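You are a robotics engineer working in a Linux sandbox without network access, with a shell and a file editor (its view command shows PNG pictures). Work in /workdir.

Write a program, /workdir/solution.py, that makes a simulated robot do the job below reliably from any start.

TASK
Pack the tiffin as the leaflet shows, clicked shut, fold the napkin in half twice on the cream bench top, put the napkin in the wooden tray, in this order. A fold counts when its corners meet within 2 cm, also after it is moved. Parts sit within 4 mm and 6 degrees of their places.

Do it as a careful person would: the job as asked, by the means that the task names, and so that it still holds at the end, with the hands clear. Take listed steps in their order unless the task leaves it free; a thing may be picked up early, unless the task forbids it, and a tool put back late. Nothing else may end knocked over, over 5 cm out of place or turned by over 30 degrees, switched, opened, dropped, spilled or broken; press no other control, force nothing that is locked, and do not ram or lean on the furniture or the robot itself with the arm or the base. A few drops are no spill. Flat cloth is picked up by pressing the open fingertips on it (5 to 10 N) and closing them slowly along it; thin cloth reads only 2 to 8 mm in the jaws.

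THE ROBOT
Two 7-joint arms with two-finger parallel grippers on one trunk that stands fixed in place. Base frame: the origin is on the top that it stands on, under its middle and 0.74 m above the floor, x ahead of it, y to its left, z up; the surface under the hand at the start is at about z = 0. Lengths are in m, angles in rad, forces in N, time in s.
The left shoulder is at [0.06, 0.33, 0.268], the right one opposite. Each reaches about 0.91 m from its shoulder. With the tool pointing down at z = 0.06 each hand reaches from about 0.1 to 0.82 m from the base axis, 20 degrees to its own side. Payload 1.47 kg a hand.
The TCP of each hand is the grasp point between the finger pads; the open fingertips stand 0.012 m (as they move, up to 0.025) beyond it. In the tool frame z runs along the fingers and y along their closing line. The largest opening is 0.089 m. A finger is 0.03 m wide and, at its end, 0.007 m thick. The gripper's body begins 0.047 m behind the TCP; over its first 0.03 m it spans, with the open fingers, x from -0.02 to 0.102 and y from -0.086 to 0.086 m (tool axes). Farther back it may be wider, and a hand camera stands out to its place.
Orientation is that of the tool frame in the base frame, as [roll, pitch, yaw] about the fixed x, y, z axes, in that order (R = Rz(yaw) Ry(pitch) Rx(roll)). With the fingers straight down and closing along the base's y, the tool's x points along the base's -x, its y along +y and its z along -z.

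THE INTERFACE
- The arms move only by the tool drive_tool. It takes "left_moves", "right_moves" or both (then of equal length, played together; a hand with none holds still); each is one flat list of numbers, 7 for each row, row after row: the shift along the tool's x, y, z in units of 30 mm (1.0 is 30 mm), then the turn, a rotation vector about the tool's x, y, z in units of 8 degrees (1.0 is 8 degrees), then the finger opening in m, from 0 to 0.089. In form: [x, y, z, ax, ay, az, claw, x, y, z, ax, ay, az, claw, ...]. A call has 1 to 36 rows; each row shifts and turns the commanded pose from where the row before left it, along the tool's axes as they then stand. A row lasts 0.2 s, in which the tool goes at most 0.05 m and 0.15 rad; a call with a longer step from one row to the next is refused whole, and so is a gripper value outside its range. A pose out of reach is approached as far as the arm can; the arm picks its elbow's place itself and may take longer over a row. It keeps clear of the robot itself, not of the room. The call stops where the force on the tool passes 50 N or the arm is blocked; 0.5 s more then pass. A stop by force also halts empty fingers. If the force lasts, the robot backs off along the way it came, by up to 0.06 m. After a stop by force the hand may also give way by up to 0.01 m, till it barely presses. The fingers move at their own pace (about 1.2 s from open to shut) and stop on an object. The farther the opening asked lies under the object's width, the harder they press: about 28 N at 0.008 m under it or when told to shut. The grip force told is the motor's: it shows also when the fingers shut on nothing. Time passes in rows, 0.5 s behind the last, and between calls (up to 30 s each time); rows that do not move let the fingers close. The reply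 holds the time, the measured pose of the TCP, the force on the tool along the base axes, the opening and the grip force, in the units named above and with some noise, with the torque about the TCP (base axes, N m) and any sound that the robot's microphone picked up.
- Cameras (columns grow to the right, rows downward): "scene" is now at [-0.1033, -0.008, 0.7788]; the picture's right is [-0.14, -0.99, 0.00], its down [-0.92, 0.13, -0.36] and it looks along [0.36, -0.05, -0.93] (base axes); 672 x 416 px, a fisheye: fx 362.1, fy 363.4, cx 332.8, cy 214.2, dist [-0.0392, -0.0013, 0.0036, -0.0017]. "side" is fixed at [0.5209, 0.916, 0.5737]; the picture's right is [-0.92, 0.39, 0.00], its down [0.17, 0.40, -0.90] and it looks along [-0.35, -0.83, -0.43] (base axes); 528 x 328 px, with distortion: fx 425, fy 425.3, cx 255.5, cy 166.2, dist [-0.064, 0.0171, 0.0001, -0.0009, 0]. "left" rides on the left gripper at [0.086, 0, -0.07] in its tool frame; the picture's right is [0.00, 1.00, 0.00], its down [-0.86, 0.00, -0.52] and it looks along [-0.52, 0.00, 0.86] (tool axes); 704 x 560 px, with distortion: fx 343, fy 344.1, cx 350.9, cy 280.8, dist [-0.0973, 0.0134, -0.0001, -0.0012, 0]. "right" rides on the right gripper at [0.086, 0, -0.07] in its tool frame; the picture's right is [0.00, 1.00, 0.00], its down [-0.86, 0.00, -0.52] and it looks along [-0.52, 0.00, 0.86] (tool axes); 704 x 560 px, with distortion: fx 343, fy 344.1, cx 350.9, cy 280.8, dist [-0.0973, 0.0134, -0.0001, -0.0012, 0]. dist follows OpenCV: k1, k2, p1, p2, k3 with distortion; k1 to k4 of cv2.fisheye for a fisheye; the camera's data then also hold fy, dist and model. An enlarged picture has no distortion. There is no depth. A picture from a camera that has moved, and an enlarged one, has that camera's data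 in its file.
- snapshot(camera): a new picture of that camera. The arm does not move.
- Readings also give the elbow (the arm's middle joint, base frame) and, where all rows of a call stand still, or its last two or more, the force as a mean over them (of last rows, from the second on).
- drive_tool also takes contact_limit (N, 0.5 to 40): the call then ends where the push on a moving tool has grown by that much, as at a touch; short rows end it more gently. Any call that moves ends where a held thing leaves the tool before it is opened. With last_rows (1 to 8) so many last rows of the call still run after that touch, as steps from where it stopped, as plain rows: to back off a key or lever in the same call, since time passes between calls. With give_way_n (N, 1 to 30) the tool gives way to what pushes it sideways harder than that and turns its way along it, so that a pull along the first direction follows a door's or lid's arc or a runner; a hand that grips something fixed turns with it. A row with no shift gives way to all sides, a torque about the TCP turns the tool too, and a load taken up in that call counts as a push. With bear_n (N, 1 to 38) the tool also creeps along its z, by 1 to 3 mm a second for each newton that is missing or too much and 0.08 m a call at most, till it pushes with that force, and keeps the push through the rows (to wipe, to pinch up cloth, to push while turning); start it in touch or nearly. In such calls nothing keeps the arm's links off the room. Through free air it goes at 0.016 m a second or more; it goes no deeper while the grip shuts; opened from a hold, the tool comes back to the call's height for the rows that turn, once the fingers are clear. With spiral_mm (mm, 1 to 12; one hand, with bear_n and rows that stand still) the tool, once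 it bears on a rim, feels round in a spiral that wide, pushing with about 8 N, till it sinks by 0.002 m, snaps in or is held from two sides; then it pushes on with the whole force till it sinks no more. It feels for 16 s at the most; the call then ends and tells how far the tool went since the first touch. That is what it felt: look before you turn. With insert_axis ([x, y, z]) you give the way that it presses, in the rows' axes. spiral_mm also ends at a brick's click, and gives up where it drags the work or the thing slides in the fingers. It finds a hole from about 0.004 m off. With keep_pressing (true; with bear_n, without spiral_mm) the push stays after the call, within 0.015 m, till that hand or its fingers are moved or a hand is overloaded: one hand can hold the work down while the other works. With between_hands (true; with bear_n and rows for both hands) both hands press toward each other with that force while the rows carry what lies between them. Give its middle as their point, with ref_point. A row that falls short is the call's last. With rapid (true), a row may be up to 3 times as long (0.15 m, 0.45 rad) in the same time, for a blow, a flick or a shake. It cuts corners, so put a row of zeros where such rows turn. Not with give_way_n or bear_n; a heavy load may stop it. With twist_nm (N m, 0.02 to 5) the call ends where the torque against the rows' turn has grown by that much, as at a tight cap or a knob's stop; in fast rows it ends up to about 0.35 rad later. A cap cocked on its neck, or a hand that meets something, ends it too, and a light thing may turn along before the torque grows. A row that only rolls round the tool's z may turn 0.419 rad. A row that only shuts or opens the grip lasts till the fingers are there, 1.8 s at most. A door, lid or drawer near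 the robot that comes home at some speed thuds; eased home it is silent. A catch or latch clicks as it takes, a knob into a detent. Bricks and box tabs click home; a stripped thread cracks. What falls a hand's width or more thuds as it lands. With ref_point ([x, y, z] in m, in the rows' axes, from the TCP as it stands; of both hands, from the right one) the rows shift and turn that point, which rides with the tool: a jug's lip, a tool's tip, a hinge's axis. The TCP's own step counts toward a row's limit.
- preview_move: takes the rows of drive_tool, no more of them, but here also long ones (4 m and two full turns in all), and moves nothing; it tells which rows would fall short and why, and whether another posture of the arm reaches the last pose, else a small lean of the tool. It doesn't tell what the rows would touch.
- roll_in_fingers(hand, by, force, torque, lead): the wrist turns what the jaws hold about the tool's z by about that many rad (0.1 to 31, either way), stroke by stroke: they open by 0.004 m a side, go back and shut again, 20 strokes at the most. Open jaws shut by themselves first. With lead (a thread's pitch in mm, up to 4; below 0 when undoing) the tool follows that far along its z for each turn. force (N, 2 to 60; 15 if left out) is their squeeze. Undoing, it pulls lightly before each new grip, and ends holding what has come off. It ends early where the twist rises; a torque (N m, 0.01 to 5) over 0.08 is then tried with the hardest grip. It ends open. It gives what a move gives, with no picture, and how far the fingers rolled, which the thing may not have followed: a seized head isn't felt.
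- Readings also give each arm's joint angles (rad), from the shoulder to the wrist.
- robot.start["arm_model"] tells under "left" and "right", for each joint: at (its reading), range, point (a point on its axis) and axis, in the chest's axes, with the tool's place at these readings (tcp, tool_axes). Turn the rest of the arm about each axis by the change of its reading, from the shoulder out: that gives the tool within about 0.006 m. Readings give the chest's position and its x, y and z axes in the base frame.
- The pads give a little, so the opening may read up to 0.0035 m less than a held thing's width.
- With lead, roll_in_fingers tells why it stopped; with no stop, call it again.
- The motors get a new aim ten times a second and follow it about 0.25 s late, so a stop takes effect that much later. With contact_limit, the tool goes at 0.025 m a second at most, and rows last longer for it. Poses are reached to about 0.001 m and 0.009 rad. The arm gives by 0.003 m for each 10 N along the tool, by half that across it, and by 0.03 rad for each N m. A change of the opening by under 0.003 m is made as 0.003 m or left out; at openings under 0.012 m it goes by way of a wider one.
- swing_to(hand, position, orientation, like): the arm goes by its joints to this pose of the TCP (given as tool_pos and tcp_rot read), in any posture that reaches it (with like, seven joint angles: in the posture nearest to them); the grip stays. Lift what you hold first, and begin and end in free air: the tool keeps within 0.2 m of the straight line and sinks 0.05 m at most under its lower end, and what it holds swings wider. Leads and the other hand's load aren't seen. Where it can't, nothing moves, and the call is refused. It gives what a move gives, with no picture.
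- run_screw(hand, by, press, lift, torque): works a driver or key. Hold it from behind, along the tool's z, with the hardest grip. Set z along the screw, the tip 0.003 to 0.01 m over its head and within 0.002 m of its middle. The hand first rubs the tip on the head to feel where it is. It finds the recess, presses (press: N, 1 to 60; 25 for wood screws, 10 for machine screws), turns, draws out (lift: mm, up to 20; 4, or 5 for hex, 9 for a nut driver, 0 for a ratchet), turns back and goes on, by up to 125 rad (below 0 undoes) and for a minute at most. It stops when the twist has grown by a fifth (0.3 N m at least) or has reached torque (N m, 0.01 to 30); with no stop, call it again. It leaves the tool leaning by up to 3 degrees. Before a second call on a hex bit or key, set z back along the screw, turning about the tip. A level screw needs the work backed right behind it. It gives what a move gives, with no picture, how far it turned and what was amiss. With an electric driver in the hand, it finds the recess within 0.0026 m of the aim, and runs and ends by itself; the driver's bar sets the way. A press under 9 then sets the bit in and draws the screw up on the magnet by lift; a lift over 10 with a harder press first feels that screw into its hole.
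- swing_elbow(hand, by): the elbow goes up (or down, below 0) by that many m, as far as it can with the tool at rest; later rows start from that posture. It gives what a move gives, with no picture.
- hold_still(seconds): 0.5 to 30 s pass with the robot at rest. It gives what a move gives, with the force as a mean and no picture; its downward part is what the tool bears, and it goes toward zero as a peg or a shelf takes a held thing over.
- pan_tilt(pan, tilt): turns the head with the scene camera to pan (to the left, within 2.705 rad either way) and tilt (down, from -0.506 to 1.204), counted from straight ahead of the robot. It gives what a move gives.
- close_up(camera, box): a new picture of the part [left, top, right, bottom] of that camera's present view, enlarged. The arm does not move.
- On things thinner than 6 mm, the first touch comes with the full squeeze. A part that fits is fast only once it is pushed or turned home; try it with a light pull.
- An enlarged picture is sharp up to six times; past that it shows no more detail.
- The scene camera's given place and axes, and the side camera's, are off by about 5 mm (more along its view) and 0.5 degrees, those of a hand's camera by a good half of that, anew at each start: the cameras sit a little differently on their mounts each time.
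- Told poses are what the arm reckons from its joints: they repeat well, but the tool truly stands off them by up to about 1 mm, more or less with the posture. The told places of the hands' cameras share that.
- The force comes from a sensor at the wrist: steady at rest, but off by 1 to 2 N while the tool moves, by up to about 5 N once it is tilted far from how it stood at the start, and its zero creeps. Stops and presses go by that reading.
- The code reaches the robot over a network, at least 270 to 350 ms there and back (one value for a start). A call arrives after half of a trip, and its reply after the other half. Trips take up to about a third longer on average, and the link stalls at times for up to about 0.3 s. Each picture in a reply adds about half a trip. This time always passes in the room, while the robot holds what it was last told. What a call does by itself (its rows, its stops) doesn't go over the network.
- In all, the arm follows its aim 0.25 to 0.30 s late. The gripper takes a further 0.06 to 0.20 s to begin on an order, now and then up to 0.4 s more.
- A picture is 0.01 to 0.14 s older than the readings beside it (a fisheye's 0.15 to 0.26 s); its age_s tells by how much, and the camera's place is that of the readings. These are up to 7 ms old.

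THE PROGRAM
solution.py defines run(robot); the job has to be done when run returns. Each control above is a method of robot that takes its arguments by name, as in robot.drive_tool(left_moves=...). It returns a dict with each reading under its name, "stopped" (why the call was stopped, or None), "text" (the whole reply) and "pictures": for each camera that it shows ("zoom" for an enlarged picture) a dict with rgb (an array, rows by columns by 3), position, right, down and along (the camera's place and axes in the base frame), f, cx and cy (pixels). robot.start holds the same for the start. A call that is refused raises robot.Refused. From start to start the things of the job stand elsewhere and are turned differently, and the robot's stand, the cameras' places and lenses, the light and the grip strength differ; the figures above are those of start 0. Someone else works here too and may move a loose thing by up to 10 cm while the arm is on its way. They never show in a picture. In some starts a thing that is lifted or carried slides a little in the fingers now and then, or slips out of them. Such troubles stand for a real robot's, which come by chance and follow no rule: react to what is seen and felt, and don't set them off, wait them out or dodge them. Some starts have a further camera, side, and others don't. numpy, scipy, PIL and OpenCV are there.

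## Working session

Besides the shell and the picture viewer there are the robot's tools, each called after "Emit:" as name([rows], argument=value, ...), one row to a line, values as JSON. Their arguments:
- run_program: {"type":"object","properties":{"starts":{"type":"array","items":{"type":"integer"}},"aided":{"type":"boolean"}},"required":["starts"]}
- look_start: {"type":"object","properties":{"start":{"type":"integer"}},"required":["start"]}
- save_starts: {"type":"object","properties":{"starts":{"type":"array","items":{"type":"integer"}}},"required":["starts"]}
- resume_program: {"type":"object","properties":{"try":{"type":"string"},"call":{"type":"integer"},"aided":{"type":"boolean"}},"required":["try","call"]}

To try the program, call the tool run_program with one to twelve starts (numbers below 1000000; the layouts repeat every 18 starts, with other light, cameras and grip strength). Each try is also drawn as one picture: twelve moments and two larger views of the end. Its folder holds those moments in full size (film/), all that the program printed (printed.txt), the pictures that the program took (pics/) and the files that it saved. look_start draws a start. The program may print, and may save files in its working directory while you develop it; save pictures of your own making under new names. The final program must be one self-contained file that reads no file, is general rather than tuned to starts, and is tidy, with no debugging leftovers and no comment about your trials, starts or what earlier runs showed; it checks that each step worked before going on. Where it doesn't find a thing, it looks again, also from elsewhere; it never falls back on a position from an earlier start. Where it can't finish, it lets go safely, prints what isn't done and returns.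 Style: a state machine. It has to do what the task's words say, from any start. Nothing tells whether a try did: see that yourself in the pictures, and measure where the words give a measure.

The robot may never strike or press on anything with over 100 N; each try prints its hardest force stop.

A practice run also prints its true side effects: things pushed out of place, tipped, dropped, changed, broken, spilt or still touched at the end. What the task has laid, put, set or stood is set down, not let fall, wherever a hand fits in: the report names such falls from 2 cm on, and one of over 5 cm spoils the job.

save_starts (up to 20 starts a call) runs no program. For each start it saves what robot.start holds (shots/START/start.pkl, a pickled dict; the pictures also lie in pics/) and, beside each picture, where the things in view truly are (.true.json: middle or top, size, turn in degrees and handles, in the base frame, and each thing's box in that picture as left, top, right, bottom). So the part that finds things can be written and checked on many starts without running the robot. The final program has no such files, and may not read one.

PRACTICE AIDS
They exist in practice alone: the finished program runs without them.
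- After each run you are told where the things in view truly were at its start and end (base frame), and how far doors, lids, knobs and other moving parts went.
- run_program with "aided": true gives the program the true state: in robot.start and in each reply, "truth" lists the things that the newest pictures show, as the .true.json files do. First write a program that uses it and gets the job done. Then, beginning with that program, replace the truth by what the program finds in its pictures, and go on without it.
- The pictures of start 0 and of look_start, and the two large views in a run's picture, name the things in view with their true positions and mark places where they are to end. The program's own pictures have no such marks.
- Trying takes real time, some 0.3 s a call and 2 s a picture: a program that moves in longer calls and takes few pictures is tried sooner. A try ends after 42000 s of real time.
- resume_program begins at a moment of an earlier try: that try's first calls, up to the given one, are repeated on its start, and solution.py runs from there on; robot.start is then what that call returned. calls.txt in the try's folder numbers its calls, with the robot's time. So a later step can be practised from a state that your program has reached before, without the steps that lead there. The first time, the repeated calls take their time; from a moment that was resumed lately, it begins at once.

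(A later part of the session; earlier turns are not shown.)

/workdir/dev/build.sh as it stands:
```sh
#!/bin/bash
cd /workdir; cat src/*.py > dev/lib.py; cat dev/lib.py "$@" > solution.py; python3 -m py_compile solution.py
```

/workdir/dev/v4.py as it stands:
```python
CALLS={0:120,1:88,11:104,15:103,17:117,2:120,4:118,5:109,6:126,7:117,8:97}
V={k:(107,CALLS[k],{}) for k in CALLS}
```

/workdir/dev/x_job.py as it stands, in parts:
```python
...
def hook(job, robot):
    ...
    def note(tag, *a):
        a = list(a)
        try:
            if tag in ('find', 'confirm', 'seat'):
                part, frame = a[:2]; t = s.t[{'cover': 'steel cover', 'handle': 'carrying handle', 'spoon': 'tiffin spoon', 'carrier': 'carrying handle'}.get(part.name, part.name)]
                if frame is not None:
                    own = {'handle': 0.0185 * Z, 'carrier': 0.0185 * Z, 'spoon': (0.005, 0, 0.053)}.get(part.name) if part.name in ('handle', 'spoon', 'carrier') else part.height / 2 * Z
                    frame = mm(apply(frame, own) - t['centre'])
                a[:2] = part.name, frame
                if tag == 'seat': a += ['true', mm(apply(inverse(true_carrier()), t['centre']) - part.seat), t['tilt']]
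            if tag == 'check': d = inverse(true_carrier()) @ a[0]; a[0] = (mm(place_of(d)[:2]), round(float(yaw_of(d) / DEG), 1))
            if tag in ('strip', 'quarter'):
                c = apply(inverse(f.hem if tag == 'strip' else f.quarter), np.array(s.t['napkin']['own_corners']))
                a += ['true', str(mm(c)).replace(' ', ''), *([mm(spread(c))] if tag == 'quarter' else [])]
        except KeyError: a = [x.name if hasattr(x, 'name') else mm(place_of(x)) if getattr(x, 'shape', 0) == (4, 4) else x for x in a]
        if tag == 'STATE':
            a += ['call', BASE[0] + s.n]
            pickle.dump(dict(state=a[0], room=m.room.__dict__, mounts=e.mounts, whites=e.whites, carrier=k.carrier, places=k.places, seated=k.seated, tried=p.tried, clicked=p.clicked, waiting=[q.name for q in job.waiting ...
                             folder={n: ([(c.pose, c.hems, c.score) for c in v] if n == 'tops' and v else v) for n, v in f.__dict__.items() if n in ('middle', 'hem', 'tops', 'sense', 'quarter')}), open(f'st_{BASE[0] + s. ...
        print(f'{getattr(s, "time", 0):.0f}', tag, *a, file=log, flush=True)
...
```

```bash
cd /workdir && cat src/10_base.py src/30_move.py
```

```text
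"""Packs the tiffin, folds the napkin twice and puts it in the tray.

Every thing is found in the robot's own pictures by fitting a model of its
outline. Arm moves are planned against a model of the robot and of what was
seen. The job is a state machine; each state checks its result before the
next one starts. Lengths are in m, angles in rad, poses are 4 x 4 matrices.
"""
from contextlib import suppress
from dataclasses import dataclass, replace
from functools import cached_property, partial
from itertools import islice, product

import cv2
import numpy as np
from scipy.spatial import KDTree
from scipy.spatial.transform import Rotation

DEG = np.pi / 180
X, Y, Z = np.eye(3)


class Setback(Exception):
    """A step did not work out and may be tried again."""


class FellShort(Setback):
    """An arm did not get to where it was sent."""


class Slipped(Setback):
    """The held thing is no longer in the fingers."""


# ---------------------------------------------------------------- geometry
# These functions take single values or whole arrays of them.

def norm(vectors):
    return np.sqrt(np.einsum('...i,...i', vectors, vectors))


def unit(vectors):
    return vectors / (norm(vectors)[..., None] + 1e-12)


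def vector(x, y, z=0.0):
    return np.stack(np.broadcast_arrays(x, y, z), -1).astype(float)


def towards(yaw):
    return vector(np.cos(yaw), np.sin(yaw))


def heading(direction):
    return np.arctan2(direction[..., 1], direction[..., 0])


def wrap(angle):
    return (angle + np.pi) % (2 * np.pi) - np.pi


def shift(offset):
    offset = np.asarray(offset, float)
    frame = np.tile(np.eye(4), offset.shape[:-1] + (1, 1))
    frame[..., :offset.shape[-1], 3] = offset
    return frame


def turn(axis, angle):
    cross = np.zeros(np.shape(axis)[:-1] + (4, 4))
    cross[..., [2, 0, 1], [1, 2, 0]], cross[..., [1, 2, 0], [2, 0, 1]] = axis, -axis
    angle = np.asarray(angle)[..., None, None]
    return np.eye(4) + np.sin(angle) * cross + (1 - np.cos(angle)) * (cross @ cross)


def spin(rotation_vector):
    return turn(unit(rotation_vector), norm(rotation_vector))


def spin_of(frame):
    return Rotation.from_matrix(frame[..., :3, :3].reshape(-1, 3, 3)).as_rotvec().reshape(frame.shape[:-2] + (3,))


def pose(position, axes):
    frame = shift(position)
    frame[:3, :3] = axes
    return frame


def upright(position, yaw):
    return shift(position) @ turn(Z, yaw)


def place_of(frame):
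    return frame[..., :3, 3].copy()


def yaw_of(frame):
    return heading(frame[..., :3, 0])


def turn_of(frame):
    return shift(-place_of(frame)) @ frame


def inverse(frame):
    return turn_of(frame).swapaxes(-1, -2) @ shift(-place_of(frame))


def apply(frame, points):
    points = np.asarray(points, float) @ frame[..., :3, :3].swapaxes(-1, -2)
    return points + (place_of(frame)[..., None, :] if points.ndim == frame.ndim else place_of(frame))


def raised(frame, height):
    return shift(vector(0, 0, height)) @ frame


def apart(first, second):
    return norm(place_of(first) - place_of(second))


def blend(first, last, share):
    step = inverse(first) @ last
    return first @ shift(share * place_of(step)) @ spin(share * spin_of(step))


def pointing(yaw, pitch=0.0):
    """Fingers down, camera on the yaw side; with pitch the fingers lean to that side."""
    return turn(Z, yaw) @ turn(X, np.pi) @ turn(Y, pitch)


def finger_length(width):
    """How far the fingertips stand beyond the TCP at this opening."""
    return 0.0255 - 2.6 * (width - 0.018) ** 2


def by_tips(frame, width):
    """The tool pose that has the middle of its fingertips in this frame."""
    return frame @ shift(vector(0, 0, -finger_length(width)))

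# ------------------------------------------------------------------ moving

OPEN = 0.089
CAMERA = np.array([0.086, 0.0, -0.07])
CAMERA_PITCH = 31 * DEG
GIVE = np.array([0.00015, 0.00015, 0.0003])    # of the arm, for each newton
SPRAWL = 0.00012    # how far each newton of a downward push drives the tool away from the shoulder
POSTURES = (0, 0), (1, 0), (-1, 0), (0, 1), (0, -1)
REST = {name: shift((0.42, y, 0.56)) @ pointing(0, 30 * DEG) for name, y in (('left', 0.44), ('right', -0.335))}

# Bodies are filled with balls: rows of x, y, z and radius.
NOBODY = np.array([[0, 0, 9.0, 0]])
MAST = np.array([[0, 0, 0.03, 0.055], [0, 0, 0.08, 0.04], [0.055, 0, 0.085, 0.03]]
                + [[-0.22 * (z - 0.08), 0, z, 0.025] for z in np.arange(0.12, 0.7, 0.04)])
PALM = np.array([[0, y, -0.071, 0.024] for y in (-0.03, 0, 0.03)]
                + [[0, y, -0.1, 0.03] for y in (-0.023, 0.023)]
                + [[0, y, -0.132, 0.036] for y in (-0.015, 0.015)]
                + [[0.088, 0, -0.073, 0.021], [0.058, 0, -0.1, 0.013], [-0.045, 0, -0.1, 0.018],
                   [-0.045, 0, -0.125, 0.018], [0, 0, -0.17, 0.043], [0, 0, -0.21, 0.046], [0, 0, -0.255, 0.05]])
KNUCKLES = np.array([[0, y, -0.06, 0.016] for y in (-0.072, 0.072)])


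def hand_balls(width):
    tip, half = finger_length(width), width / 2
    finger = [[x, half + 0.0035, tip - 0.0035, 0.0035] for x in (-0.006, 0.006)]
    finger += [[x, half + 0.005, tip - back, 0.005] for x in (-0.01, 0, 0.01) for back in (0.014, 0.024)]
    finger += [[x, half + 0.007, tip - 0.038, 0.008] for x in (-0.008, 0.008)]
    finger += [[0, half + 0.012, tip - 0.058, 0.015], [0, 0.8 * half + 0.03, tip - 0.07, 0.014],
               [0, 0.6 * half + 0.046, tip - 0.082, 0.014]]
    return np.vstack([finger, np.array(finger) * [1, -1, 1, 1], PALM])


def balls_at(centres, radii):
    return np.concatenate([centres, np.broadcast_to(radii, centres.shape[:-1])[..., None]], -1)


def moved_balls(frame, balls):
    return balls_at(apply(frame, balls[:, :3]), balls[:, 3])


def joined(*bodies):
    return np.concatenate(bodies, -2)


def ball_gap(first, second):
    a, b = first[..., :3], second[..., :3]
    squares = norm(a)[..., None] ** 2 + norm(b)[..., None, :] ** 2 - 2 * a @ b.swapaxes(-1, -2)
    return (np.sqrt(abs(squares)) - first[..., 3:] - second[..., None, :, 3]).min((-1, -2))


def in_pieces(ways, step, angle):
    """Ways, which are lists of poses, cut alike into short, straight pieces."""
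    ways = [np.broadcast_arrays(*way) for way in ways]
    fine = [[way[0]] for way in ways]
    for goals in list(zip(*ways))[1:]:
        starts = [way[-1] for way in fine]
        count = max(max(apart(a, b).max() / step, norm(spin_of(inverse(a) @ b)).max() / angle)
                    for a, b in zip(starts, goals))
        for way, start, goal in zip(fine, starts, goals):
            way += [blend(start, goal, share) for share in np.linspace(0, 1, int(count) + 2)[1:]]
    return fine


def choices(*values):
    """Every combination of the values, as one flat array for each of them."""
    return [some.ravel() for some in np.meshgrid(*values, indexing='ij')]


def best_of(gaps, merits, complaint):
    """The number of the choice with the most merit among those that have clearance."""
    if not (gaps > 0).any():
        raise Setback(complaint)
    return np.where(gaps > 0, merits, -np.inf).argmax()


def outside(aside, above):
    """The distance from a body's side and top taken together, below 0 inside it."""
    return np.hypot(np.maximum(aside, 0), np.maximum(above, 0)) + np.minimum(np.maximum(aside, above), 0)


def local(frame, points):
    return np.moveaxis(apply(inverse(frame), points), -1, 0)


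def as_moves(rows):
    """Each arm's rows of (pose, opening) in the robot's own form."""
    moves = {}
    for arm, some in rows.items():
        goals = np.array([arm.aim] + [goal for goal, _ in some])
        steps = inverse(goals[:-1]) @ goals[1:]
        moves[arm.name + '_moves'] = np.c_[place_of(steps) / 0.03, spin_of(steps) / (8 * DEG),
                                           [opening for _, opening in some]]
    return moves


def tube(top, outer, inner=-1, height=9):
    """An upright tube by the middle of its top, its radii and its height."""
    return *top, outer, inner, top[2] - height


class Room:
    """What the arms must keep clear of: the bench, upright tubes, the tray, the leaflet and the walls."""

    def __init__(self):
        self.tubes = {'stands': [tube((0, 0, 0.012), 0.056), tube((0.06, 0.33, 0.012), 0.065),
                                 tube((0.06, -0.33, 0.012), 0.065)]}
        self.leaflet = self.tray = self.board = None
        self.front, self.right = 0.62, -0.44

    def gaps(self, points, ignore=()):
        gaps = [self.front - points[..., 0], points[..., 1] - self.right]
        for x, y, top, outer, inner, foot in sum((self.tubes[name] for name in self.tubes if name not in ignore), []):
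            away, z = np.hypot(points[..., 0] - x, points[..., 1] - y), points[..., 2]
            gaps.append(outside(np.maximum(away - outer, inner - away), np.maximum(z - top, foot - z)))
        if self.tray is not None and 'tray' not in ignore:
            x, y, z = local(self.tray, points)
            beyond = outside(abs(x) - TRAY_HALF, abs(y) - TRAY_HALF)
            gaps.append(outside(np.maximum(beyond, -beyond - TRAY_WALL), z - TRAY_TOP))
        if self.leaflet is not None:
            x, y, z = local(self.leaflet, points)
            before = z * np.sin(LEAFLET_LEAN) - x * np.cos(LEAFLET_LEAN)
            gaps.append(np.max([before, abs(y) - LEAFLET_HALF, z - LEAFLET_TOP], axis=0))
        return np.min(gaps, axis=0)

    def gap(self, balls, ignore=()):
        over_bench = np.where(balls[..., 3] < 0.012, 1.0, balls[..., 2] - BOARD_TOP)
        return (np.minimum(self.gaps(balls[..., :3], ignore), over_bench) - balls[..., 3]).min(-1)

    def off_board(self, balls):
        """Whether all these balls keep out of the board."""
        x, y, z = local(self.board, balls[..., :3])
        beside = outside(abs(x) - BOARD_HALF[0], abs(y) - BOARD_HALF[1]) > balls[..., 3] + 0.002
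        return (beside | (z > BOARD_TOP + balls[..., 3] - 0.001)).all(-1)

    def on_ground(self, point):
        """The point set down on the board or on the bench."""
        on_board = self.board is not None and (abs(local(self.board, point)[:2]) < BOARD_HALF).all()
        return vector(point[0], point[1], BOARD_TOP * on_board)

    def free_top(self, points, ignore=()):
        """How far points on the bench lie from everything that stands on it."""
        gaps = [self.gaps(points * [1, 1, 0], ignore)]
        for name, frame, half in (('tray', self.tray, (TRAY_HALF, TRAY_HALF)), ('board', self.board, BOARD_HALF)):
            if frame is not None and name not in ignore:
                x, y, _ = local(frame, points)
                gaps.append(outside(abs(x) - half[0], abs(y) - half[1]))
        return np.min(gaps, axis=0)


class Arm:
    """One arm: its kinematics, its newest readings and the pose that it was last told."""

    def __init__(self, name, start):
        model, chest = start['arm_model'][name], np.array(start['chest position'])
        self.name = name
        self.at, self.limits = np.array(model['at']), np.array(model['range']) + [0.1, -0.1]
        self.pivots, self.axes = np.array(model['point']) + chest, unit(np.array(model['axis']))
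        self.tool = pose(model['tcp'] + chest, Rotation.from_matrix(np.array(model['tool_axes']).T).as_matrix())
        self.shoulder, self.sense = self.pivots[0], np.sign(self.axes[0, 2])
        self.read(start)
        self.aim, self.opening = self.pose, min(self.width, OPEN)
        self.load = np.zeros((0, 4))

    def read(self, reply):
        value = {key[len(self.name) + 1:]: reply[key] for key in reply if key.startswith(self.name + '_')}
        self.pose = pose(value['tool_pos'], Rotation.from_euler('xyz', value['tcp_rot']).as_matrix())
        self.joints, self.force = np.array(value['joint angles']), np.array(value['force'])
        self.width, self.torque = value['grip_width'], np.array(value['torque'])

    def chain(self, joints):
        """The tool pose, and a point and the direction of each joint's axis."""
        turns = turn(self.axes, joints - self.at)
        turns[..., :3, 3] = self.pivots - np.einsum('...ij,...j', turns[..., :3, :3], self.pivots)
        for i in range(1, 7):
            turns[..., i, :, :] = turns[..., i - 1, :, :] @ turns[..., i, :, :]
        pivots, axes = (np.einsum('...ij,...j', turns[..., :3, :3], some) for some in (self.pivots, self.axes))
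        return turns[..., 6, :, :] @ self.tool, pivots + place_of(turns), axes

    def solve(self, goals, seeds):
        """Joint angles near the seeds for a row of goals, and which of them reach their goal."""
        joints, missed, busy = seeds.copy(), np.ones(len(seeds)), np.arange(len(seeds))
        for _ in range(30):
            tool, pivots, axes = self.chain(joints[busy])
            error = np.c_[place_of(goals[busy]) - place_of(tool), 0.3 * spin_of(goals[busy] @ inverse(tool))]
            effects = np.concatenate([np.cross(axes, place_of(tool)[:, None] - pivots), 0.3 * axes], -1)
            weights = np.linalg.solve(effects.swapaxes(1, 2) @ effects + 1e-4 * np.eye(6), error[..., None])
            step = (effects @ weights)[..., 0]
            size, missed[busy] = abs(step).max(1), norm(error)
            joints[busy] = np.clip(joints[busy] + step / np.maximum(1, 2 * size[:, None]), *self.limits.T)
            busy = busy[size > 0.004]
            if not len(busy):
                break
        return joints, missed < 0.002

    def seeds(self, goals, swing=0, twist=0):
        """Rough joint angles for a row of goals, with the elbow swung aside or the wrist twisted over."""
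        wrists = apply(goals, -0.2 * Z) - self.shoulder
        near = (norm(wrists[:, :2]) < 0.27)[:, None]
        if twist:
            seeds = np.where(near, [0, 0, 0, 2.6, 2.6 * twist, -0.5, 0], [0, 0.3, 0, 2.0, 2.8 * twist, -1.1, 0])
        else:
            seeds = np.where(near, [0, -0.5, 0.9 * swing, 2.6, 0, 1.1, 0], [0, 0, 0.6 * swing, 2.0, 0, 1.1, 0])
        seeds[:, 0] = self.sense * heading(wrists) - seeds[:, 2]
        seeds[:, 6] = np.clip(self.sense * yaw_of(inverse(self.chain(seeds)[0]) @ goals), -2.8, 2.8)
        return seeds

    def leeway(self, joints):
        """How far the arm is from a joint's limit and from being stretched straight, as a clearance."""
        spare = np.minimum(joints - self.limits[:, 0], self.limits[:, 1] - joints).min(-1)
        return 0.003 + 0.1 * np.minimum(spare, 0.5 * np.maximum(joints[..., 3] - 0.55, 0))

    def balls(self, joints, width):
        """Balls for the column, the upper arm, the forearm, the open knuckles, and the hand with its load."""
        tool, pivots, axes = self.chain(joints)
        (shoulder, bend, elbow, wrist), axes = np.moveaxis(pivots, -2, 0)[1:5], np.moveaxis(axes, -2, 0)
        forward, inward = axes[4] * np.sign((axes[4] * (wrist - elbow)).sum(-1, keepdims=True)), self.sense * axes[1]
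        column = [shoulder * [1, 1, 0] + z * Z for z in (0.03, 0.08, 0.13, 0.18, 0.23)]
        column += [shoulder + side * inward for side in (-0.04, 0, 0.05, 0.095)]
        upper = [shoulder + share * (bend - shoulder) + side * inward
                 for share, side in ((0.2, 0.095), (0.4, 0.07), (0.5, 0), (0.7, 0), (0.9, 0))]
        upper += [elbow + side * axes[3] for side in (-0.035, 0.035)]
        fore = [wrist - back * forward for back in (0.14, 0.2, 0.26)]
        fore += [wrist - back * forward + side * axes[5] for back in (0, 0.07) for side in (-0.035, 0.035)]
        return (balls_at(np.stack(column, -2), 0.051), balls_at(np.stack(upper, -2), [0.052] * 5 + [0.06] * 2),
                balls_at(np.stack(fore, -2), 0.05), moved_balls(tool, KNUCKLES),
                moved_balls(tool, np.vstack([hand_balls(width), self.load])))

    def body(self, joints=None, width=None):
        return joined(*(self.balls(self.joints, self.width) if joints is None else self.balls(joints, width)))


class Mover:
    """Plans and makes the moves of both arms."""

    def __init__(self, robot):
        self.robot = robot
        self.arms = self.left, self.right = Arm('left', robot.start), Arm('right', robot.start)
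        self.room = Room()
        self.resting = {arm: self.plan(arm, [REST[arm.name]], OPEN, partner=NOBODY)[1][0] for arm in self.arms}
        self.room.right = min(self.room.right, self.right.body()[:, 1].min() - 0.08)
        self.heard = ''

    def call(self, control, **arguments):
        try:
            reply = getattr(self.robot, control)(**arguments)
        except self.robot.Refused as refusal:
            raise Setback(f'{control} was refused: {refusal}') from None
        for arm in self.arms:
            if arm.name + '_tool_pos' in reply:
                arm.read(reply)
        self.heard += ' '.join(line for line in reply['text'].splitlines() if line.startswith('heard'))
        return reply

    def other(self, arm):
        return self.right if arm is self.left else self.left

    def gap(self, arm, joints, width, ignore, partner):
        """The least clearance of the arm in these postures; its hand may come closer than its links."""
        column, upper, fore, knuckles, hand = arm.balls(joints, width)
        links, wide = joined(upper, fore), joined(knuckles, hand)
        return np.min([self.room.gap(hand, ignore), self.room.gap(links) - 0.01,
                       ball_gap(wide, joined(column, upper)) - 0.02, ball_gap(wide, MAST) - 0.012,
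                       ball_gap(links, MAST) - 0.015, ball_gap(fore, column) + 0.01,
                       ball_gap(joined(column, links, wide), partner) - 0.02], axis=0)

    def trace(self, arm, way, width, ignore=(), partner=None, posture=None):
        """Follows a way whose poses are rows of choices. Gives each choice's clearance and joint angles."""
        way = np.array([goals if goals.ndim == 3 else goals[None] for goals in way])
        partner = self.other(arm).body() if partner is None else partner
        partner = np.broadcast_to(partner, way.shape[:2] + partner.shape[-2:])
        best, traces = np.full(way.shape[1], -1.0), np.zeros(way.shape[:2] + (7,))
        cramped = (norm(apply(way, -0.2 * Z)[..., :2] - arm.shoulder[:2]) < 0.25).any(0)
        for swing, twist in POSTURES[:5 if posture is None else 1]:
            gaps, joints = np.where((best < 0.015) & (cramped | (not twist)), 1.0, -1.0), np.zeros_like(traces)
            joints[-1] = arm.seeds(way[0], swing, twist) if posture is None else posture
            for i, goals in enumerate(way):
                live = gaps > np.maximum(best, 0)
                if not live.any():
                    break
                joints[i, live], reached = arm.solve(goals[live], joints[i - 1, live])
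                found = np.where(reached, self.gap(arm, joints[i, live], width, ignore, partner[i, live]), -1)
                gaps[live] = np.min([gaps[live], found, arm.leeway(joints[i, live])], axis=0)
            better = gaps > np.where(best > 0, best + 0.003 + 0.005 * abs(twist), 0)
            best[better], traces[:, better] = gaps[better], joints[:, better]
        return best, traces

    def plan(self, arm, way, width, ignore=(), partner=None, posture=None):
        """For each choice of way: its clearance, below 0 where there is none, and the posture to begin in."""
        gaps, traces = self.trace(arm, in_pieces([way], 0.08, 0.5)[0], width, ignore, partner, posture)
        return gaps, traces[0]

    def plan_both(self, ways, width, ignore=()):
        """The same for both arms moving side by side."""
        left_way, right_way = map(np.array, in_pieces(ways, 0.1, 0.6))
        gaps, left = self.trace(self.left, left_way, width, ignore, NOBODY)
        live, right = gaps > 0, np.zeros_like(left)
        both, right[:, live] = self.trace(self.right, right_way[:, live], width, ignore,
                                          self.left.body(left[:, live], width))
        gaps[live] = np.minimum(gaps[live], both)
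        return gaps, np.stack([left[0], right[0]], 1)

    def choose(self, ways, width, merits, ignore=(), clearance=0.0, favour=0.05):
        """The arm that can go all these ways while the other rests, its best choice and the posture to begin in."""
        plans = [[self.plan(arm, way, width, ignore, other.body(self.resting[other], OPEN)) for way in ways]
                 for arm, other in zip(self.arms, self.arms[::-1])]
        gaps = np.array([np.min([gaps for gaps, _ in some], axis=0) for some in plans]) - clearance
        if not (gaps > 0).any():
            return None
        strain = np.array([sum(abs(postures[:, 4]) for _, postures in some) for some in plans])
        merits = merits + np.minimum(gaps, 0.015) - 0.003 * strain + [[favour], [0]]
        which, best = divmod(np.where(gaps > 0, merits, -np.inf).argmax(), gaps.shape[1])
        return self.arms[which], best, plans[which][0][1][best]

    def rows(self, rows, **options):
        """Plays rows of (pose, opening) for one arm or both. Tells whether a touch ended them."""
        moves = as_moves(rows)
        stopped = None
        for first in range(0, len(next(iter(moves.values()))), 36):
            part = {key: some[first:first + 36].ravel().tolist() for key, some in moves.items()}
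            stopped = self.call('drive_tool', **part, **options)['stopped']
            for arm, some in rows.items():
                arm.aim, arm.opening = some[:first + 36][-1]
            if stopped:
                break
        missed = any(apart(arm.pose, arm.aim) > 0.014 + 0.0005 * norm(arm.force) for arm in rows)
        for arm in rows:
            if stopped or 'bear_n' in options or apart(arm.pose, arm.aim) > 0.003 + 0.001 * norm(arm.force):
                arm.aim = shift(-0.0003 * arm.force) @ arm.pose
        return self.judge(stopped, missed and 'bear_n' not in options, options)

    @staticmethod
    def judge(stopped, missed, options=()):
        if stopped and 'left the tool' in stopped:
            raise Slipped('it slipped out of the fingers')
        if stopped and ('spiral_mm' in options or 'contact_limit' in options and 'force' in stopped):
            return True
        if stopped or missed:
            raise FellShort(f'a move fell short ({stopped or "out of reach"})')
        return False

    def drive(self, ways, step=0.035, **options):
        """Moves one arm or both in straight lines through their goals, side by side."""
        fine = in_pieces([[arm.aim, *way] for arm, way in ways.items()], step, 0.12)
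        return self.rows({arm: [(goal, arm.opening) for goal in way[1:]] for arm, way in zip(ways, fine)}, **options)

    def go(self, arm, *goals, **options):
        return self.drive({arm: goals}, **options)

    def lift(self, arm, height, **options):
        return self.go(arm, raised(arm.aim, height), **options)

    def feel(self, arm, goal, force=4, step=0.002):
        """Creeps to the goal. Tells whether the hand touched something on the way."""
        return self.go(arm, goal, step=step, contact_limit=force)

    def push(self, arm):
        """Pushes straight down, ever harder till something clicks, and eases off. Tells whether it clicked."""
        self.heard, start = '', arm.pose
        inward = unit((arm.shoulder - place_of(start)) * [1, 1, 0])
        for wanted in (6, 13, 20, 27, 33, 38, 42, 44, 44):
            more = wanted - arm.force[2]
            step = (arm.force * GIVE + place_of(start) - place_of(arm.pose)) * [1, 1, 0] + more * (SPRAWL * inward - GIVE * Z)
            self.rows({arm: [(shift(step) @ arm.aim, arm.opening)] * 2})
            self.note('push', wanted, np.round(arm.force, 1), np.round(1000 * (place_of(arm.pose) - place_of(start)), 1), self.heard)
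            if self.heard or arm.pose[2, 3] < start[2, 3] - 0.012:
                break
        with suppress(Slipped):
            self.rows({arm: [(blend(arm.aim, start, share), arm.opening) for share in (0.3, 0.6, 1, 1)]})
        return bool(self.heard)

    def line_up(self, arm, goal):
        """Takes out what the tool still stands aside of the goal."""
        for _ in range(3):
            aside = (place_of(goal) - place_of(arm.pose))[:2]
            if norm(aside) > 0.0006:
                self.rows({arm: [(shift(0.8 * aside) @ arm.aim, arm.opening)] * 3})

    def grip(self, arm, opening):
        if opening != arm.opening:
            self.rows({arm: [(arm.aim, opening)] * 2})

    def swing(self, arm, goal, joints, splits=2):
        """Moves by the joints, in halves if the whole is refused. Tells whether the robot agreed to it."""
        angles = Rotation.from_matrix(goal[:3, :3]).as_euler('xyz')
        try:
            reply = self.call('swing_to', hand=arm.name, position=goal[:3, 3].tolist(),
                              orientation=angles.tolist(), like=joints.tolist())
        except Setback:
            half = (arm.joints + joints) / 2
            return splits > 0 and all(self.swing(arm, *stop, splits - 1)
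                                      for stop in ((arm.chain(half)[0], half), (goal, joints)))
        missed = apart(arm.pose, goal) > 0.01
        arm.aim = arm.pose if missed or reply['stopped'] else goal
        self.judge(reply['stopped'], missed)
        return True

    def swing_stops(self, arm, first, last, margin, ignore):
        """The postures that split a swing into pieces that keep near their lines; None if it isn't clear."""
        count = int(abs(last - first).max() / 0.07) + 3
        way = np.linspace(first, last, count)
        gaps, ramp = self.gap(arm, way, arm.opening, ignore, self.other(arm).body()), 0.002 * np.arange(count) - 0.004
        ends = np.minimum(gaps[[0, -1]], 0)
        if (gaps < np.minimum(np.minimum(ends[0] + ramp, ends[1] + ramp[::-1]), margin))[1:-1].any():
            return None
        tools = place_of(arm.chain(way)[0])
        bulge = norm(np.cross(tools - tools[0], unit(tools[-1] - tools[0]))).max()
        sag = min(tools[0, 2], tools[-1, 2]) - tools[:, 2].min()
        return list(np.linspace(first, last, int(max(bulge / 0.12, sag / 0.03)) + 2)[1:])

    def routes(self, arm, goal, joints, ignore, ceiling):
        """Clear ways to the goal, the plainest first: how far to rise, the postures to swing to, how far to sink."""
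        heights, partner = np.array([0, 0.05, 0.1, 0.16, 0.24]), self.other(arm).body()
        ends = []
        for frame, posture in ((arm.pose, arm.joints), (goal, joints)):
            postures, reached = arm.solve(raised(frame, heights), np.tile(posture, (5, 1)))
            clear = reached & (self.gap(arm, postures, arm.opening, ignore, partner) > -0.005)
            clear = (clear & (frame[2, 3] + heights < ceiling)) | (heights == 0)
            ends.append(list(zip(heights, postures[np.logical_and.accumulate(clear)])))
        pairs = sorted(product(*ends), key=lambda pair: pair[0][0] + pair[1][0])
        detours = np.random.default_rng(0).normal(size=(40, 7)) * np.linspace(0.15, 0.7, 40)[:, None]
        for margin, asides in ((0.02, [None]), (0.01, [None]), (0.01, detours), (0.002, [None])):
            for aside, ((rise, first), (drop, last)) in product(asides, pairs[::1 if len(asides) == 1 else 4]):
                vias = [] if aside is None else [np.clip((first + last) / 2 + aside, *arm.limits.T)]
                legs = [self.swing_stops(arm, a, b, margin, ignore) for a, b in zip([first] + vias, vias + [last])]
                if None not in legs:
                    yield rise, sum(legs, []), drop

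    def travel(self, arm, goal, joints=None, ignore=()):
        """Swings to the goal through free air, by another way where one is refused."""
        if joints is None:
            (gap,), (joints,) = self.plan(arm, [goal], arm.opening, ignore)
            if gap <= 0:
                raise Setback('a pose is out of reach')
        ceiling = max(arm.pose[2, 3], goal[2, 3]) + 0.25
        for tried in range(6):
            route = next(islice(self.routes(arm, goal, joints, ignore, ceiling), tried * tried, None), None)
            if route is None:
                break
            rise, postures, drop = route
            goals = [arm.chain(posture)[0] for posture in postures[:-1]] + [raised(goal, drop)]
            with suppress(FellShort):
                if rise:
                    self.lift(arm, rise)
                if all(self.swing(arm, *stop) for stop in zip(goals, postures)):
                    return self.go(arm, goal) if drop else None
        if self.plan(arm, [arm.aim, goal], arm.opening, ignore, posture=arm.joints)[0][0] <= 0:
            raise Setback('there is no clear way for the arm')
        return self.go(arm, goal)

    def rest(self, arm):
        if apart(arm.pose, REST[arm.name]) > 0.01:
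            self.travel(arm, REST[arm.name], self.resting[arm])


def viewing(point, yaw, distance, lean):
    """The tool pose whose camera stands on the yaw side of the point and looks at it, leaning so far."""
    eye = upright(point, yaw) @ shift(vector(distance * np.sin(lean), 0, distance * np.cos(lean)))
    return eye @ pointing(0, CAMERA_PITCH - lean - 13 * DEG) @ shift(-CAMERA)
```

```bash
cd /workdir && cat src/35_eyes.py src/45_gingham.py; cat dev/t65.py dev/t66.py dev/e_n.py dev/v1.py
```

```text
def bench_colour(view):
    """The colour of the brighter, nearly colourless half of the picture."""
    colours = view.rgb[::4, ::4].reshape(-1, 3).astype(float)
    colours = colours[colours.min(1) > 0.6 * colours.max(1)]
    return np.median(colours[colours.sum(1) >= np.median(colours.sum(1))], axis=0)


class Eyes:
    """Takes pictures, and knows how each camera sits on its mount and tints what it sees."""

    def __init__(self, mover):
        self.mover = mover
        self.mounts = {name: np.zeros(6) for name in ('left', 'right', 'scene')}
        self.whites = {}
        self.plain = {name: self.view(name, mover.robot.start['pictures'][name]) for name in ('left', 'right')}

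    def carrier(self, camera):
        return {'left': self.mover.left.pose, 'right': self.mover.right.pose, 'scene': np.eye(4)}[camera]

    def view(self, camera, picture):
        arms = self.mover.left, self.mover.right
        cover = [MAST[:3]] + [arm.body()[:-len(arm.load) or None] for arm in arms]
        load = np.vstack([moved_balls(arm.pose, arm.load) for arm in arms])
        view = View(picture, self.carrier(camera), self.mounts[camera], np.vstack(cover), load)
        view.white = self.whites.setdefault(camera, bench_colour(view))
        return view

    def look(self, camera):
        self.plain[camera] = self.view(camera, self.mover.call('snapshot', camera=camera)['pictures'][camera])
        return self.plain[camera]

    def close_up(self, camera, point, radius):
        """An enlarged picture of the ball around this point."""
        plain = self.plain[camera]
        point = apply(plain.carrier @ inverse(self.carrier(camera)), point)
        size = np.array(plain.rgb.shape[1::-1])
        half = np.clip(radius * plain.scale(point), 45, size.min() / 2 - 1)
        middle = np.clip(plain.project(point), half, size - half)
        box = [int(value) for value in (*(middle - half), *(middle + half))]
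        return self.view(camera, self.mover.call('close_up', camera=camera, box=box)['pictures']['zoom'])

    def aim(self, arm, point, distance=0.3, lean=10 * DEG, yaw=None):
        """Brings the hand's camera over the point, and the other arm out of the way."""
        self.mover.rest(self.mover.other(arm))
        yaw = yaw_of(arm.pose) if yaw is None else yaw
        farther, aside = choices((0, 0.06, 0.12), np.arange(-180, 180, 20) * DEG)
        goals = viewing(point, yaw + aside, distance + farther, lean)
        gaps, postures = self.mover.plan(arm, [goals], arm.opening)
        ranked = np.argsort(0.01 * abs(aside) + 0.2 * farther - np.minimum(gaps, 0.02))
        for best in ranked[gaps[ranked] > 0][:12:3]:
            with suppress(Setback):
                return self.mover.travel(arm, goals[best], postures[best])
        raise Setback('the camera cannot get there')

    def look_at(self, arm, point, radius, *manner, **more):
        self.aim(arm, point, *manner, **more)
        return self.close_up(arm.name, point, radius)


# ------------------------------------------------------- seeing the napkin

SIDE = 0.30
PERIOD, STRIPE = 0.0311, 0.0105
FIRST_STRIPE = {'red': 0.0, 'white': 0.0202}
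HEMS = list(product(FIRST_STRIPE, repeat=2))
MIDWAY = (0.115, 0.001), (0.001, 0.115)    # squares halfway along the edges that run off a hem's two corners


def disc(size):
    return cv2.getStructuringElement(cv2.MORPH_ELLIPSE, (size, size))


def stripes_in(image, white):
    """1 on narrow bands that are redder than what lies around them, else 0, whatever the shade."""
    red, green, blue = np.moveaxis(np.log(cv2.GaussianBlur(image, (0, 0), 0.7) / white + 0.08), -1, 0)
    redness = np.maximum(red - green - np.maximum(green - blue, 0), -0.05).astype(np.float32)
    ground = cv2.morphologyEx(cv2.GaussianBlur(redness, (0, 0), 1.5), cv2.MORPH_OPEN, disc(19))
    return np.clip((redness - cv2.blur(np.minimum(ground, 0.06), (9, 9)) - 0.045) / 0.06, 0, 1)


def on_stripe(distance, hem):
    return abs((distance - FIRST_STRIPE[hem] + PERIOD / 2) % PERIOD - PERIOD / 2) < STRIPE / 2


def corner_pattern(x, y, hems, size=0.062, margin=0.034, outside=0.25):
    """The napkin's corner, lying in the quarter of positive x and y: stripes 1, white and bench below 0."""
    near = (x < size) & (y < size) & (x > -margin) & (y > -margin)
    cloth = np.where(on_stripe(x, hems[0]) | on_stripe(y, hems[1]), 1.0, -1.0)
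    return near * np.where((x > 0) & (y > 0), cloth, -outside)


@dataclass
class Corner:
    """A corner of the napkin: its hems run along the pose's x and y; hems tells the colour of each."""
    pose: np.ndarray
    hems: tuple
    score: float

    def opposite(self):
        """The corner across the napkin from this one."""
        hems = tuple('red' if hem == 'white' else 'white' for hem in self.hems)
        return Corner(self.pose @ upright((SIDE, SIDE), np.pi), hems, 0)

    def precedes(self, other):
        """Whether the other one can be the next corner along this one's y."""
        x, y, _ = local(self.pose, place_of(other.pose))
        askew = wrap(yaw_of(other.pose) - yaw_of(self.pose) + np.pi / 2)
        return (self.hems[0] == other.hems[1] and self.hems[1] != other.hems[0]
                and y > 0.1 and np.hypot(x, y) < SIDE + 0.015 and abs(askew) < 1.6)


class Gingham:
    """The napkin's stripes as seen from above."""

    def __init__(self, view, centre, reach, height=0.002):
        self.grid = level_grid(centre - reach, centre + reach, height, 0.0015)
        image, seen = view.flattened(self.grid)
        self.values, self.seen = (stripes_in(image, view.white) * seen).astype(np.float32), seen.astype(np.float32)

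    def at(self, points, image=None):
        image = self.values if image is None else image
        return sample(image, (points[..., :2] - self.grid[0, 0, :2]) / 0.0015)

    def mask(self):
        stripes = cv2.morphologyEx((self.values > 0.5).astype(np.uint8), cv2.MORPH_OPEN, np.ones((2, 2)))
        filled = cv2.morphologyEx(stripes, cv2.MORPH_CLOSE, disc(21))
        _, labels, stats, _ = cv2.connectedComponentsWithStats(filled)
        return labels == 1 + stats[1:, cv2.CC_STAT_AREA].argmax() if len(stats) > 1 else filled > 0

    def cloth(self):
        """The points that the napkin covers."""
        return self.grid[self.mask()]

    def rim(self, depth):
        """Points all round the napkin, so far inside its outline."""
        inner = cv2.distanceTransform(self.mask().astype(np.uint8), cv2.DIST_L2, 5) * 0.0015 > depth
        pixels = np.vstack(cv2.findContours(inner.astype(np.uint8), cv2.RETR_EXTERNAL, cv2.CHAIN_APPROX_NONE)[0])
        return self.grid[pixels[::6, 0, 1], pixels[::6, 0, 0]] * [1, 1, 0]

    def box(self, frame):
        """The smallest rectangle around the napkin, turned about like this frame: its pose and its size."""
        cloth = self.cloth()
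        if len(cloth) < 3000:
            raise Setback('the napkin is not to be seen')
        frames = frame @ turn(Z, np.arange(-30, 30.1, 0.5) * DEG)
        ends = np.quantile(apply(inverse(frames), cloth[::3])[..., :2], (0.002, 0.998), axis=1)
        best = (ends[1] - ends[0]).prod(1).argmin()
        middle = apply(frames[best], vector(*ends[:, best].mean(0)))
        return upright((*middle[:2], cloth[0, 2]), yaw_of(frames[best])), ends[1, best] - ends[0, best]

    def slide(self, frame, own, weights, reach, swing):
        """The pose near this one at which the weighted points gather the most, and that sum."""
        shifts = level_grid((-reach, -reach), (reach * 1.01, reach * 1.01), 0, reach / 3).reshape(-1, 1, 3)
        frames = frame @ turn(Z, np.linspace(-swing, swing, 7))
        scores = self.at(apply(frames, own)[:, None] + shifts) @ weights
        turned, shifted = np.unravel_index(scores.argmax(), scores.shape)
        return shift(shifts[shifted, 0]) @ frames[turned], scores.max()

    def settle(self, frame, hems):
        """The corner that fits best near this pose. Its score is 1 for a flat corner on a bare top."""
        own = level_grid((-0.034, -0.034), (0.062, 0.062), 0, 0.0013).reshape(-1, 3)
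        weights, seen = corner_pattern(own[:, 0], own[:, 1], hems), self.at(apply(frame, own), self.seen) > 0.5
        parts = [seen & part for part in (weights == 1, weights == -1, (own[:, :2] < -0.003).any(1))]
        weights = sum(factor * part / max(part.sum(), 600) for factor, part in zip((1, -1, -2), parts))
        frame, score = self.slide(frame, own, weights, 0.003, 4 * DEG)
        return Corner(frame, hems, score)

    def face(self, frame, hems, origin=(0.001, 0.001), reach=0.014):
        """The top layer's corner near this pose, by a square of its stripes alone; scored by the least flat patch."""
        own = level_grid(origin, np.add(origin, 0.055), 0, 0.0013).reshape(-1, 3)
        signs = corner_pattern(own[:, 0], own[:, 1], hems, size=1)
        own = own - own.mean(0)
        frame = frame @ shift(np.add(origin, 0.0275))
        for reach, swing in ((reach, 12 * DEG), (0.004, 3 * DEG), (0.0015, 1 * DEG)):
            frame = self.slide(frame, own, signs - signs.mean(), reach, swing)[0]
        values, patches = self.at(apply(frame, own)), (own[:, :2] > 0) @ [1, 2]
        score = min(values[(patches == i) & (signs > 0)].mean() - values[(patches == i) & (signs < 0)].mean()
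                    for i in range(4))
        return Corner(frame @ shift(-np.add(origin, 0.0275)), hems, score)

    def overhang(self, corner):
        """How far the lower layers stand out beyond the two hems of this corner."""
        x, y, _ = local(corner.pose, self.cloth())
        return np.array([-np.sort(np.r_[one[abs(other - 0.025) < 0.04], [0.05] * 8])[7] for one, other in ((x, y), (y, x))])

    def pairs(self):
        """The corners that can be the two ends of a hem."""
        return [(first, second) for first, second in product(self.corners, repeat=2) if first.precedes(second)]

    @cached_property
    def corners(self):
        """The corners that lie flat and free, the clearest first."""
        found = [self.settle(frame, hems) for hems in HEMS
                 for _, frame in find_pattern(self.values, self.grid, partial(corner_pattern, hems=hems), 0.088,
                                              np.arange(0, 360, 6) * DEG, count=5)]
        kept = []
        for corner in sorted(found, key=lambda corner: -corner.score):
            if corner.score > 0.65 and all(apart(corner.pose, other.pose) > 0.05 for other in kept):
                kept.append(corner)
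        return kept
# offline: feasibility of the fold-over on run 107's strips
import sys,os,pickle; sys.argv=[sys.argv[0],'1']
src=open('/workdir/dev/fake.py').read(); exec(src[:src.index('rb = Fake')]); os.chdir('/workdir'); globals().update(G)
for S,(r,call,values) in V.items():
    rb=Fake(); job=Job(rb); revive(job,f'runs/{r:03d}_start{S}/st_{call}.pkl'); f=job.folder; m=job.mover; line=f.hem@MIDLINE
    print(S,mm(place_of(line)),round(yaw_of(line)/DEG),[mm(m.plan_both(fold_over(line,s,SPLAYS.T),OPEN)[0]) for s in (1,-1)])
# offline: where the fold-over is feasible in an empty room
import sys,os,pickle; sys.argv=[sys.argv[0],'1']
src=open('/workdir/dev/fake.py').read(); exec(src[:src.index('rb = Fake')]); os.chdir('/workdir'); globals().update(G)
rb=Fake(); job=Job(rb); f=job.folder; m=job.mover; m.room.right=-.8; m.room.leaflet=upright((.49,0,0),0)
xs,ys=np.array([.27,.29,.31,.33]),np.arange(-.2,.201,.05)
for s in (1,-1):
  for yaw in (-40,-20,0,20,40):
    x,y=choices(xs,ys); line=upright(vector(x,y),np.pi+yaw*DEG)
    g=np.max([m.plan_both(fold_over(line,s,sp),OPEN)[0] for sp in SPLAYS],axis=0).reshape(len(xs),-1)
    print(s,yaw,' | '.join(' '.join(f'{v*1000:2.0f}' if v>0 else ' .' for v in r) for r in g))
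for x,y in ((.29,.015),(.287,.044),(.285,-.127)):
    line=upright((x,y,0),np.pi); w=fold_over(line,1,(.2,.2))
    print(x,y,[[why(m,a,way[i:j],OPEN) for i,j in ((0,2),(2,4))] for a,way in zip(m.arms,w)])
# napkin-only experiment: the empty carrier is put beyond the board; VARIANTS[START] sets globals
def away(job):
    m,k=job.mover,job.scout; arm=m.left; start=k.carrier; b=m.room.board
    post,side=choices((0,1),np.array([90,-90])*DEG); g=by_tips(shift(POSTS[post]+0.112*Z)@pointing(side),0.0096)
    goal=upright((0.4,b[1,3]+0.26,0),yaw_of(start)); mid=upright((0.38,start[1,3],0.08),yaw_of(start))
    way=[raised(start@g,0.07),start@g,raised(start@g,0.08),mid@g,raised(goal@g,0.08),raised(goal@g,0.004)]
    gaps,post=m.plan(arm,way,0.04,['carrier'],m.right.body(m.resting[m.right],OPEN)); i=gaps.argmax(); way=[w[i] for w in way]
    m.rest(m.right); m.travel(arm,way[0],post[i]); m.grip(arm,0.04); m.go(arm,way[1]); m.grip(arm,0)
    with suppress(Setback): m.go(arm,*way[2:],step=0.025)
    m.grip(arm,0.04); m.lift(arm,0.1); k.record_carrier(goal)
    m.room.tubes['parts']=[tube(apply(b,(dx,0,0.05)),0.11) for dx in (-0.06,0.06)]+SPOON.tubes(b@shift(HOLDER))
def napkin_notes(job,s):
    f=job.folder; old=f.note; st={}
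    def layers(tag):
        c=s.corners(); i0,i1=st['top']; j0,j1=[(2*a-b)%4 for a,b in ((i0,i1),(i1,i0))]
        if tag=='strip':
            c=apply(inverse(f.hem),c); d=c[[j0,j1]]-c[[i0,i1]]; st['s']=-d[:,1].mean()
            return f'S short{mm(d[:,0])} along{mm(d[:,1])} z{mm(c[:,2].max())}'.replace(', ',',')
        order=[i1,j1,j0,i0] if f.sense<0 else [i0,j0,j1,i1]
        fr=f.quarter if tag!='hung' and tag!='laid' else st['fr']
        if tag in ('hung','laid'): fr=upright(place_of(f.mover.left.pose),heading(place_of(f.mover.right.pose-f.mover.left.pose))-np.pi/2*f.sense)
        c=apply(inverse(fr),c)[order]; d=c[1:]-c[0]
        return f'{tag} x{mm(-d[:,2] if tag=="hung" else -d[:,0])} y{mm(-d[:,1]*f.sense)}'.replace(', ',',')+('' if tag=='hung' else f' ={mm(spread(c))}')
    def note(tag,*a):
        old(tag,*a)
        if tag=='sight' and 'top' not in st and job.stage==1: st['c']=s.corners()
        if tag=='w' and job.stage==1:
            st['top']=[(int(norm(st['c']-place_of(t.pose)).argmin())+2*int(f.tops[0].pose[1,3]+f.tops[1].pose[1,3]>2*f.middle[1]))%4 for t in f.tops]
        st['fr']=None
        if tag=='site' and job.stage==2: print('lean',a[0],end=' ')
        if tag in ('strip','hung','quarter','mid') and 'top' in st: print(layers(tag),*([f'seen{mm(a[2] if tag=="quarter" else 0)}'[:0]]),end='| ')
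        if tag=='w' and job.stage>1: print('w',mm(np.array(a[0])*10),end=' ')
    f.note=note; plain=f.pinch
    def pinch(holds,width,roll=0.0,lag=0.0):
        if job.stage!=2 or len(holds)<2 or not PROBE: return plain(holds,width,roll,lag)
        m=f.mover; i0,i1=st['top']; j0,j1=[(2*a-b)%4 for a,b in ((i0,i1),(i1,i0))]; get=lambda: apply(inverse(f.hem),s.corners())[[i0,j0,i1,j1]]; c0=get()
        def tell():
            d=(get()-c0)[:,1]*[1,1,-1,-1]; print(f'{min(a.width for a in holds)*1000:.0f}:',mm(d[0]+d[2]),mm(d[0]-d[1]),mm(d[2]-d[3]),end='; ')
        m.drive({arm:[jaws(*hold,width,height) for height in (0.03,0.007)] for arm,hold in holds.items()},step=0.018)
        m.rows({arm:[(arm.aim,width)]*8 for arm in holds},bear_n=FORCE,keep_pressing=True)
        widths=np.linspace(width,0.012,int(width/STEP))[1:]; k=max(len(widths)//3,1)
        for part in (widths[:k],widths[k:],[0,0,0]):
            with suppress(Slipped): m.rows({arm:[(arm.aim,w) for w in part] for arm in holds},bear_n=FORCE,keep_pressing=True)
            tell()
        f.follow({arm:[jaws(*hold,0,0.008)]*3 for arm,hold in holds.items()}); tell(); f.note('w',[arm.width for arm in holds])
    f.pinch=pinch; return st
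PROBE,FORCE,STEP,WANT,TRAY=True,8,0.004,1,False
def attempt(step,*a):
    try: return step(*a)
    except Setback as e: print(f'[{step.__name__}: {str(e)[:60]}]',end=' ')
def run(robot):
    try:
        job=Job(robot); s=hook(job,robot); f=job.folder; name,values=VARIANTS[START]; print(name,end=': ')
        for key,value in values.items(): setattr(f,key,value) if key.islower() else globals().update({key:value})
        for n in range(3):
            if attempt(job.survey,n): break
        attempt(job.uncover,0); job.calibrate(0); away(job); st=napkin_notes(job,s); job.stage=0
        g=f.inspect()
        if attempt(f.draw_clear,g): g=f.inspect(); print('cleared',len(g.pairs()),end=' ')
        for n in range(3):
            pair=f.flat_pair(g)
            if pair: break
            try: f.spread(g)
            except Setback as e: print('[spread',str(e)[:40],']',end=' '); job.recover(e)
            g=f.inspect()
        print('spreads',n,end=' '); job.stage=1; job.note('STATE','first_fold'); f.first_fold(pair); job.stage=2
        attempt(f.check_strip); print('sense',f.sense,end=' '); f.sense=WANT*(-1 if st.get('s',1)>0 else 1); f.offsets=[-f.sense*d for d in values.get('toward',(0,0))]
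        job.note('STATE','second_fold'); f.second_fold(); attempt(f.check_quarter,0); job.note('STATE','stow')
        if TRAY: job.scout.find_tray(job.mover.right); f.face_tray(); attempt(f.check_quarter,0); job.note('STATE','stow'); f.stow(CREASE_DEPTH); attempt(job.check_tray,0)
    except Exception: print(traceback.format_exc()[-200:].replace('^','').replace('~',''))
PROBE,WANT,TRAY=False,1,True
CONST=np.c_[SECOND_FOLD[:,:2],[0,-1,-1,-1,-1,-1,-1]]; BIG=(.9,.75,.6,.45,.3)
def rolled(l): return [(-0.02,0.2,0),(0.02,0.15,l),(-0.125,0.03,l),(-0.148,0.016,l)]
SV=dict(U={},R4=dict(FIRST_FOLD=rolled(.4)),L6={},C6=dict(SECOND_FOLD=CONST),C9=dict(SECOND_FOLD=CONST,LEANS=BIG),L9=dict(LEANS=BIG))
def V(*names): return ' '.join(names), {k:v for n in names for k,v in SV[n].items()}
VARIANTS={2:V('U','L6'),6:V('U','C6'),5:V('U','L9'),3:V('R4','C6'),7:V('R4','L6'),1:V('U','C9'),
          4:V('R4','L9'),8:V('U','L6'),17:V('U','C6'),15:V('U','C9'),0:V('R4','L6'),11:V('U','L9')}
```

```bash
cd /workdir && sed -i "s/('middle', 'hem', 'tops', 'sense', 'quarter')/('middle', 'hem', 'tops', 'sense', 'quarter', 'splays')/" dev/x_job.py && dev/build.sh dev/x_common.py dev/x_job.py dev/e_u.py dev/v4.py && python3 -c "import solution"
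```

```text
(no output)
```

Emit:
resume_program(try="107_start1", call=88, aided=true)

```text
start 1: the program ran to its end; ended at 403 s after 69 calls; force stops 0; side effects: none; picture: runs/113_start1/film.png
truly, at the start (base frame, m): tiffin carrier middle [0.271, 0.029, 0.077], turned -91.0 degrees; yellow tin middle [0.462, 0.327, 0.029], turned -92.0 degrees; green tin middle [0.457, 0.207, 0.029], turned -92.0 degrees; red tin middle [0.345, 0.332, 0.029], turned -92.0 degrees; pickle pot middle [0.257, 0.372, 0.022], turned -92.0 degrees; steel cover middle [0.336, 0.185, 0.022], turned 90.0 degrees; tiffin spoon middle [0.206, 0.372, 0.066], turned -92.0 degrees; salt pot middle [0.254, 0.308, 0.027], turned -92.0 degrees; pickle lid middle [0.251, 0.245, 0.016], turned 88.0 degrees; carrying handle middle [0.156, 0.197, 0.014], turned 128.0 degrees; salt lid middle [0.249, 0.177, 0.016], turned 88.0 degrees; napkin middle [0.356, -0.18, 0.014], its own corners [[0.338, -0.231, 0.001], [0.256, -0.178, 0.03], [0.315, -0.033, 0.001], [0.505, -0.216, 0.003]], 41% lying open; cream bench top top [0.332, -0.075, 0.0], turned 90.0 degrees; napkin tray top [0.317, -0.454, 0.005], turned -84.0 degrees; leaflet middle [0.603, -0.175, 0.133], turned -87.0 degrees; yellow chopping board middle [0.345, 0.272, 0.023], turned -92.0 degrees
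truly, at the end (base frame, m): tiffin carrier middle [0.38, 0.52, 0.077], turned -91.0 degrees; yellow tin middle [0.462, 0.327, 0.029], turned -92.0 degrees; green tin middle [0.457, 0.207, 0.029], turned -92.0 degrees; red tin middle [0.345, 0.332, 0.029], turned -92.0 degrees; pickle pot middle [0.257, 0.372, 0.022], turned -92.0 degrees; steel cover middle [0.336, 0.185, 0.022], turned 90.0 degrees; tiffin spoon middle [0.206, 0.372, 0.066], turned -92.0 degrees; salt pot middle [0.254, 0.308, 0.027], turned -92.0 degrees; pickle lid middle [0.251, 0.245, 0.016], turned 88.0 degrees; carrying handle middle [0.156, 0.197, 0.014], turned 128.0 degrees; salt lid middle [0.249, 0.177, 0.016], turned 88.0 degrees; napkin middle [0.314, -0.467, 0.007], its own corners [[0.235, -0.411, 0.017], [0.241, -0.399, 0.006], [0.235, -0.396, 0.007], [0.237, -0.397, 0.008]], 26% lying open; cream bench top top [0.332, -0.075, 0.0], turned 90.0 degrees; napkin tray top [0.317, -0.454, 0.005], turned -84.0 degrees; wooden tray middle [0.317, -0.454, 0.011], turned -84.0 degrees; leaflet middle [0.603, -0.175, 0.133], turned -87.0 degrees
S [[-5,-4],[-6,-5]] | w [28, 37] lx[-100, -89, -5] | sx[-34, -3, -5] | qx[-7, -2, -5]y[-7, -2, -6] z[11, 2] =14 | qx[-7, -2, -5]y[-7, -3, -6] z[10, 2] =13 | w [28] mx[-17, -1, -5] | qx[-15, -1, -3]y[1, -2, -6] z[11, 2] =18 |
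```

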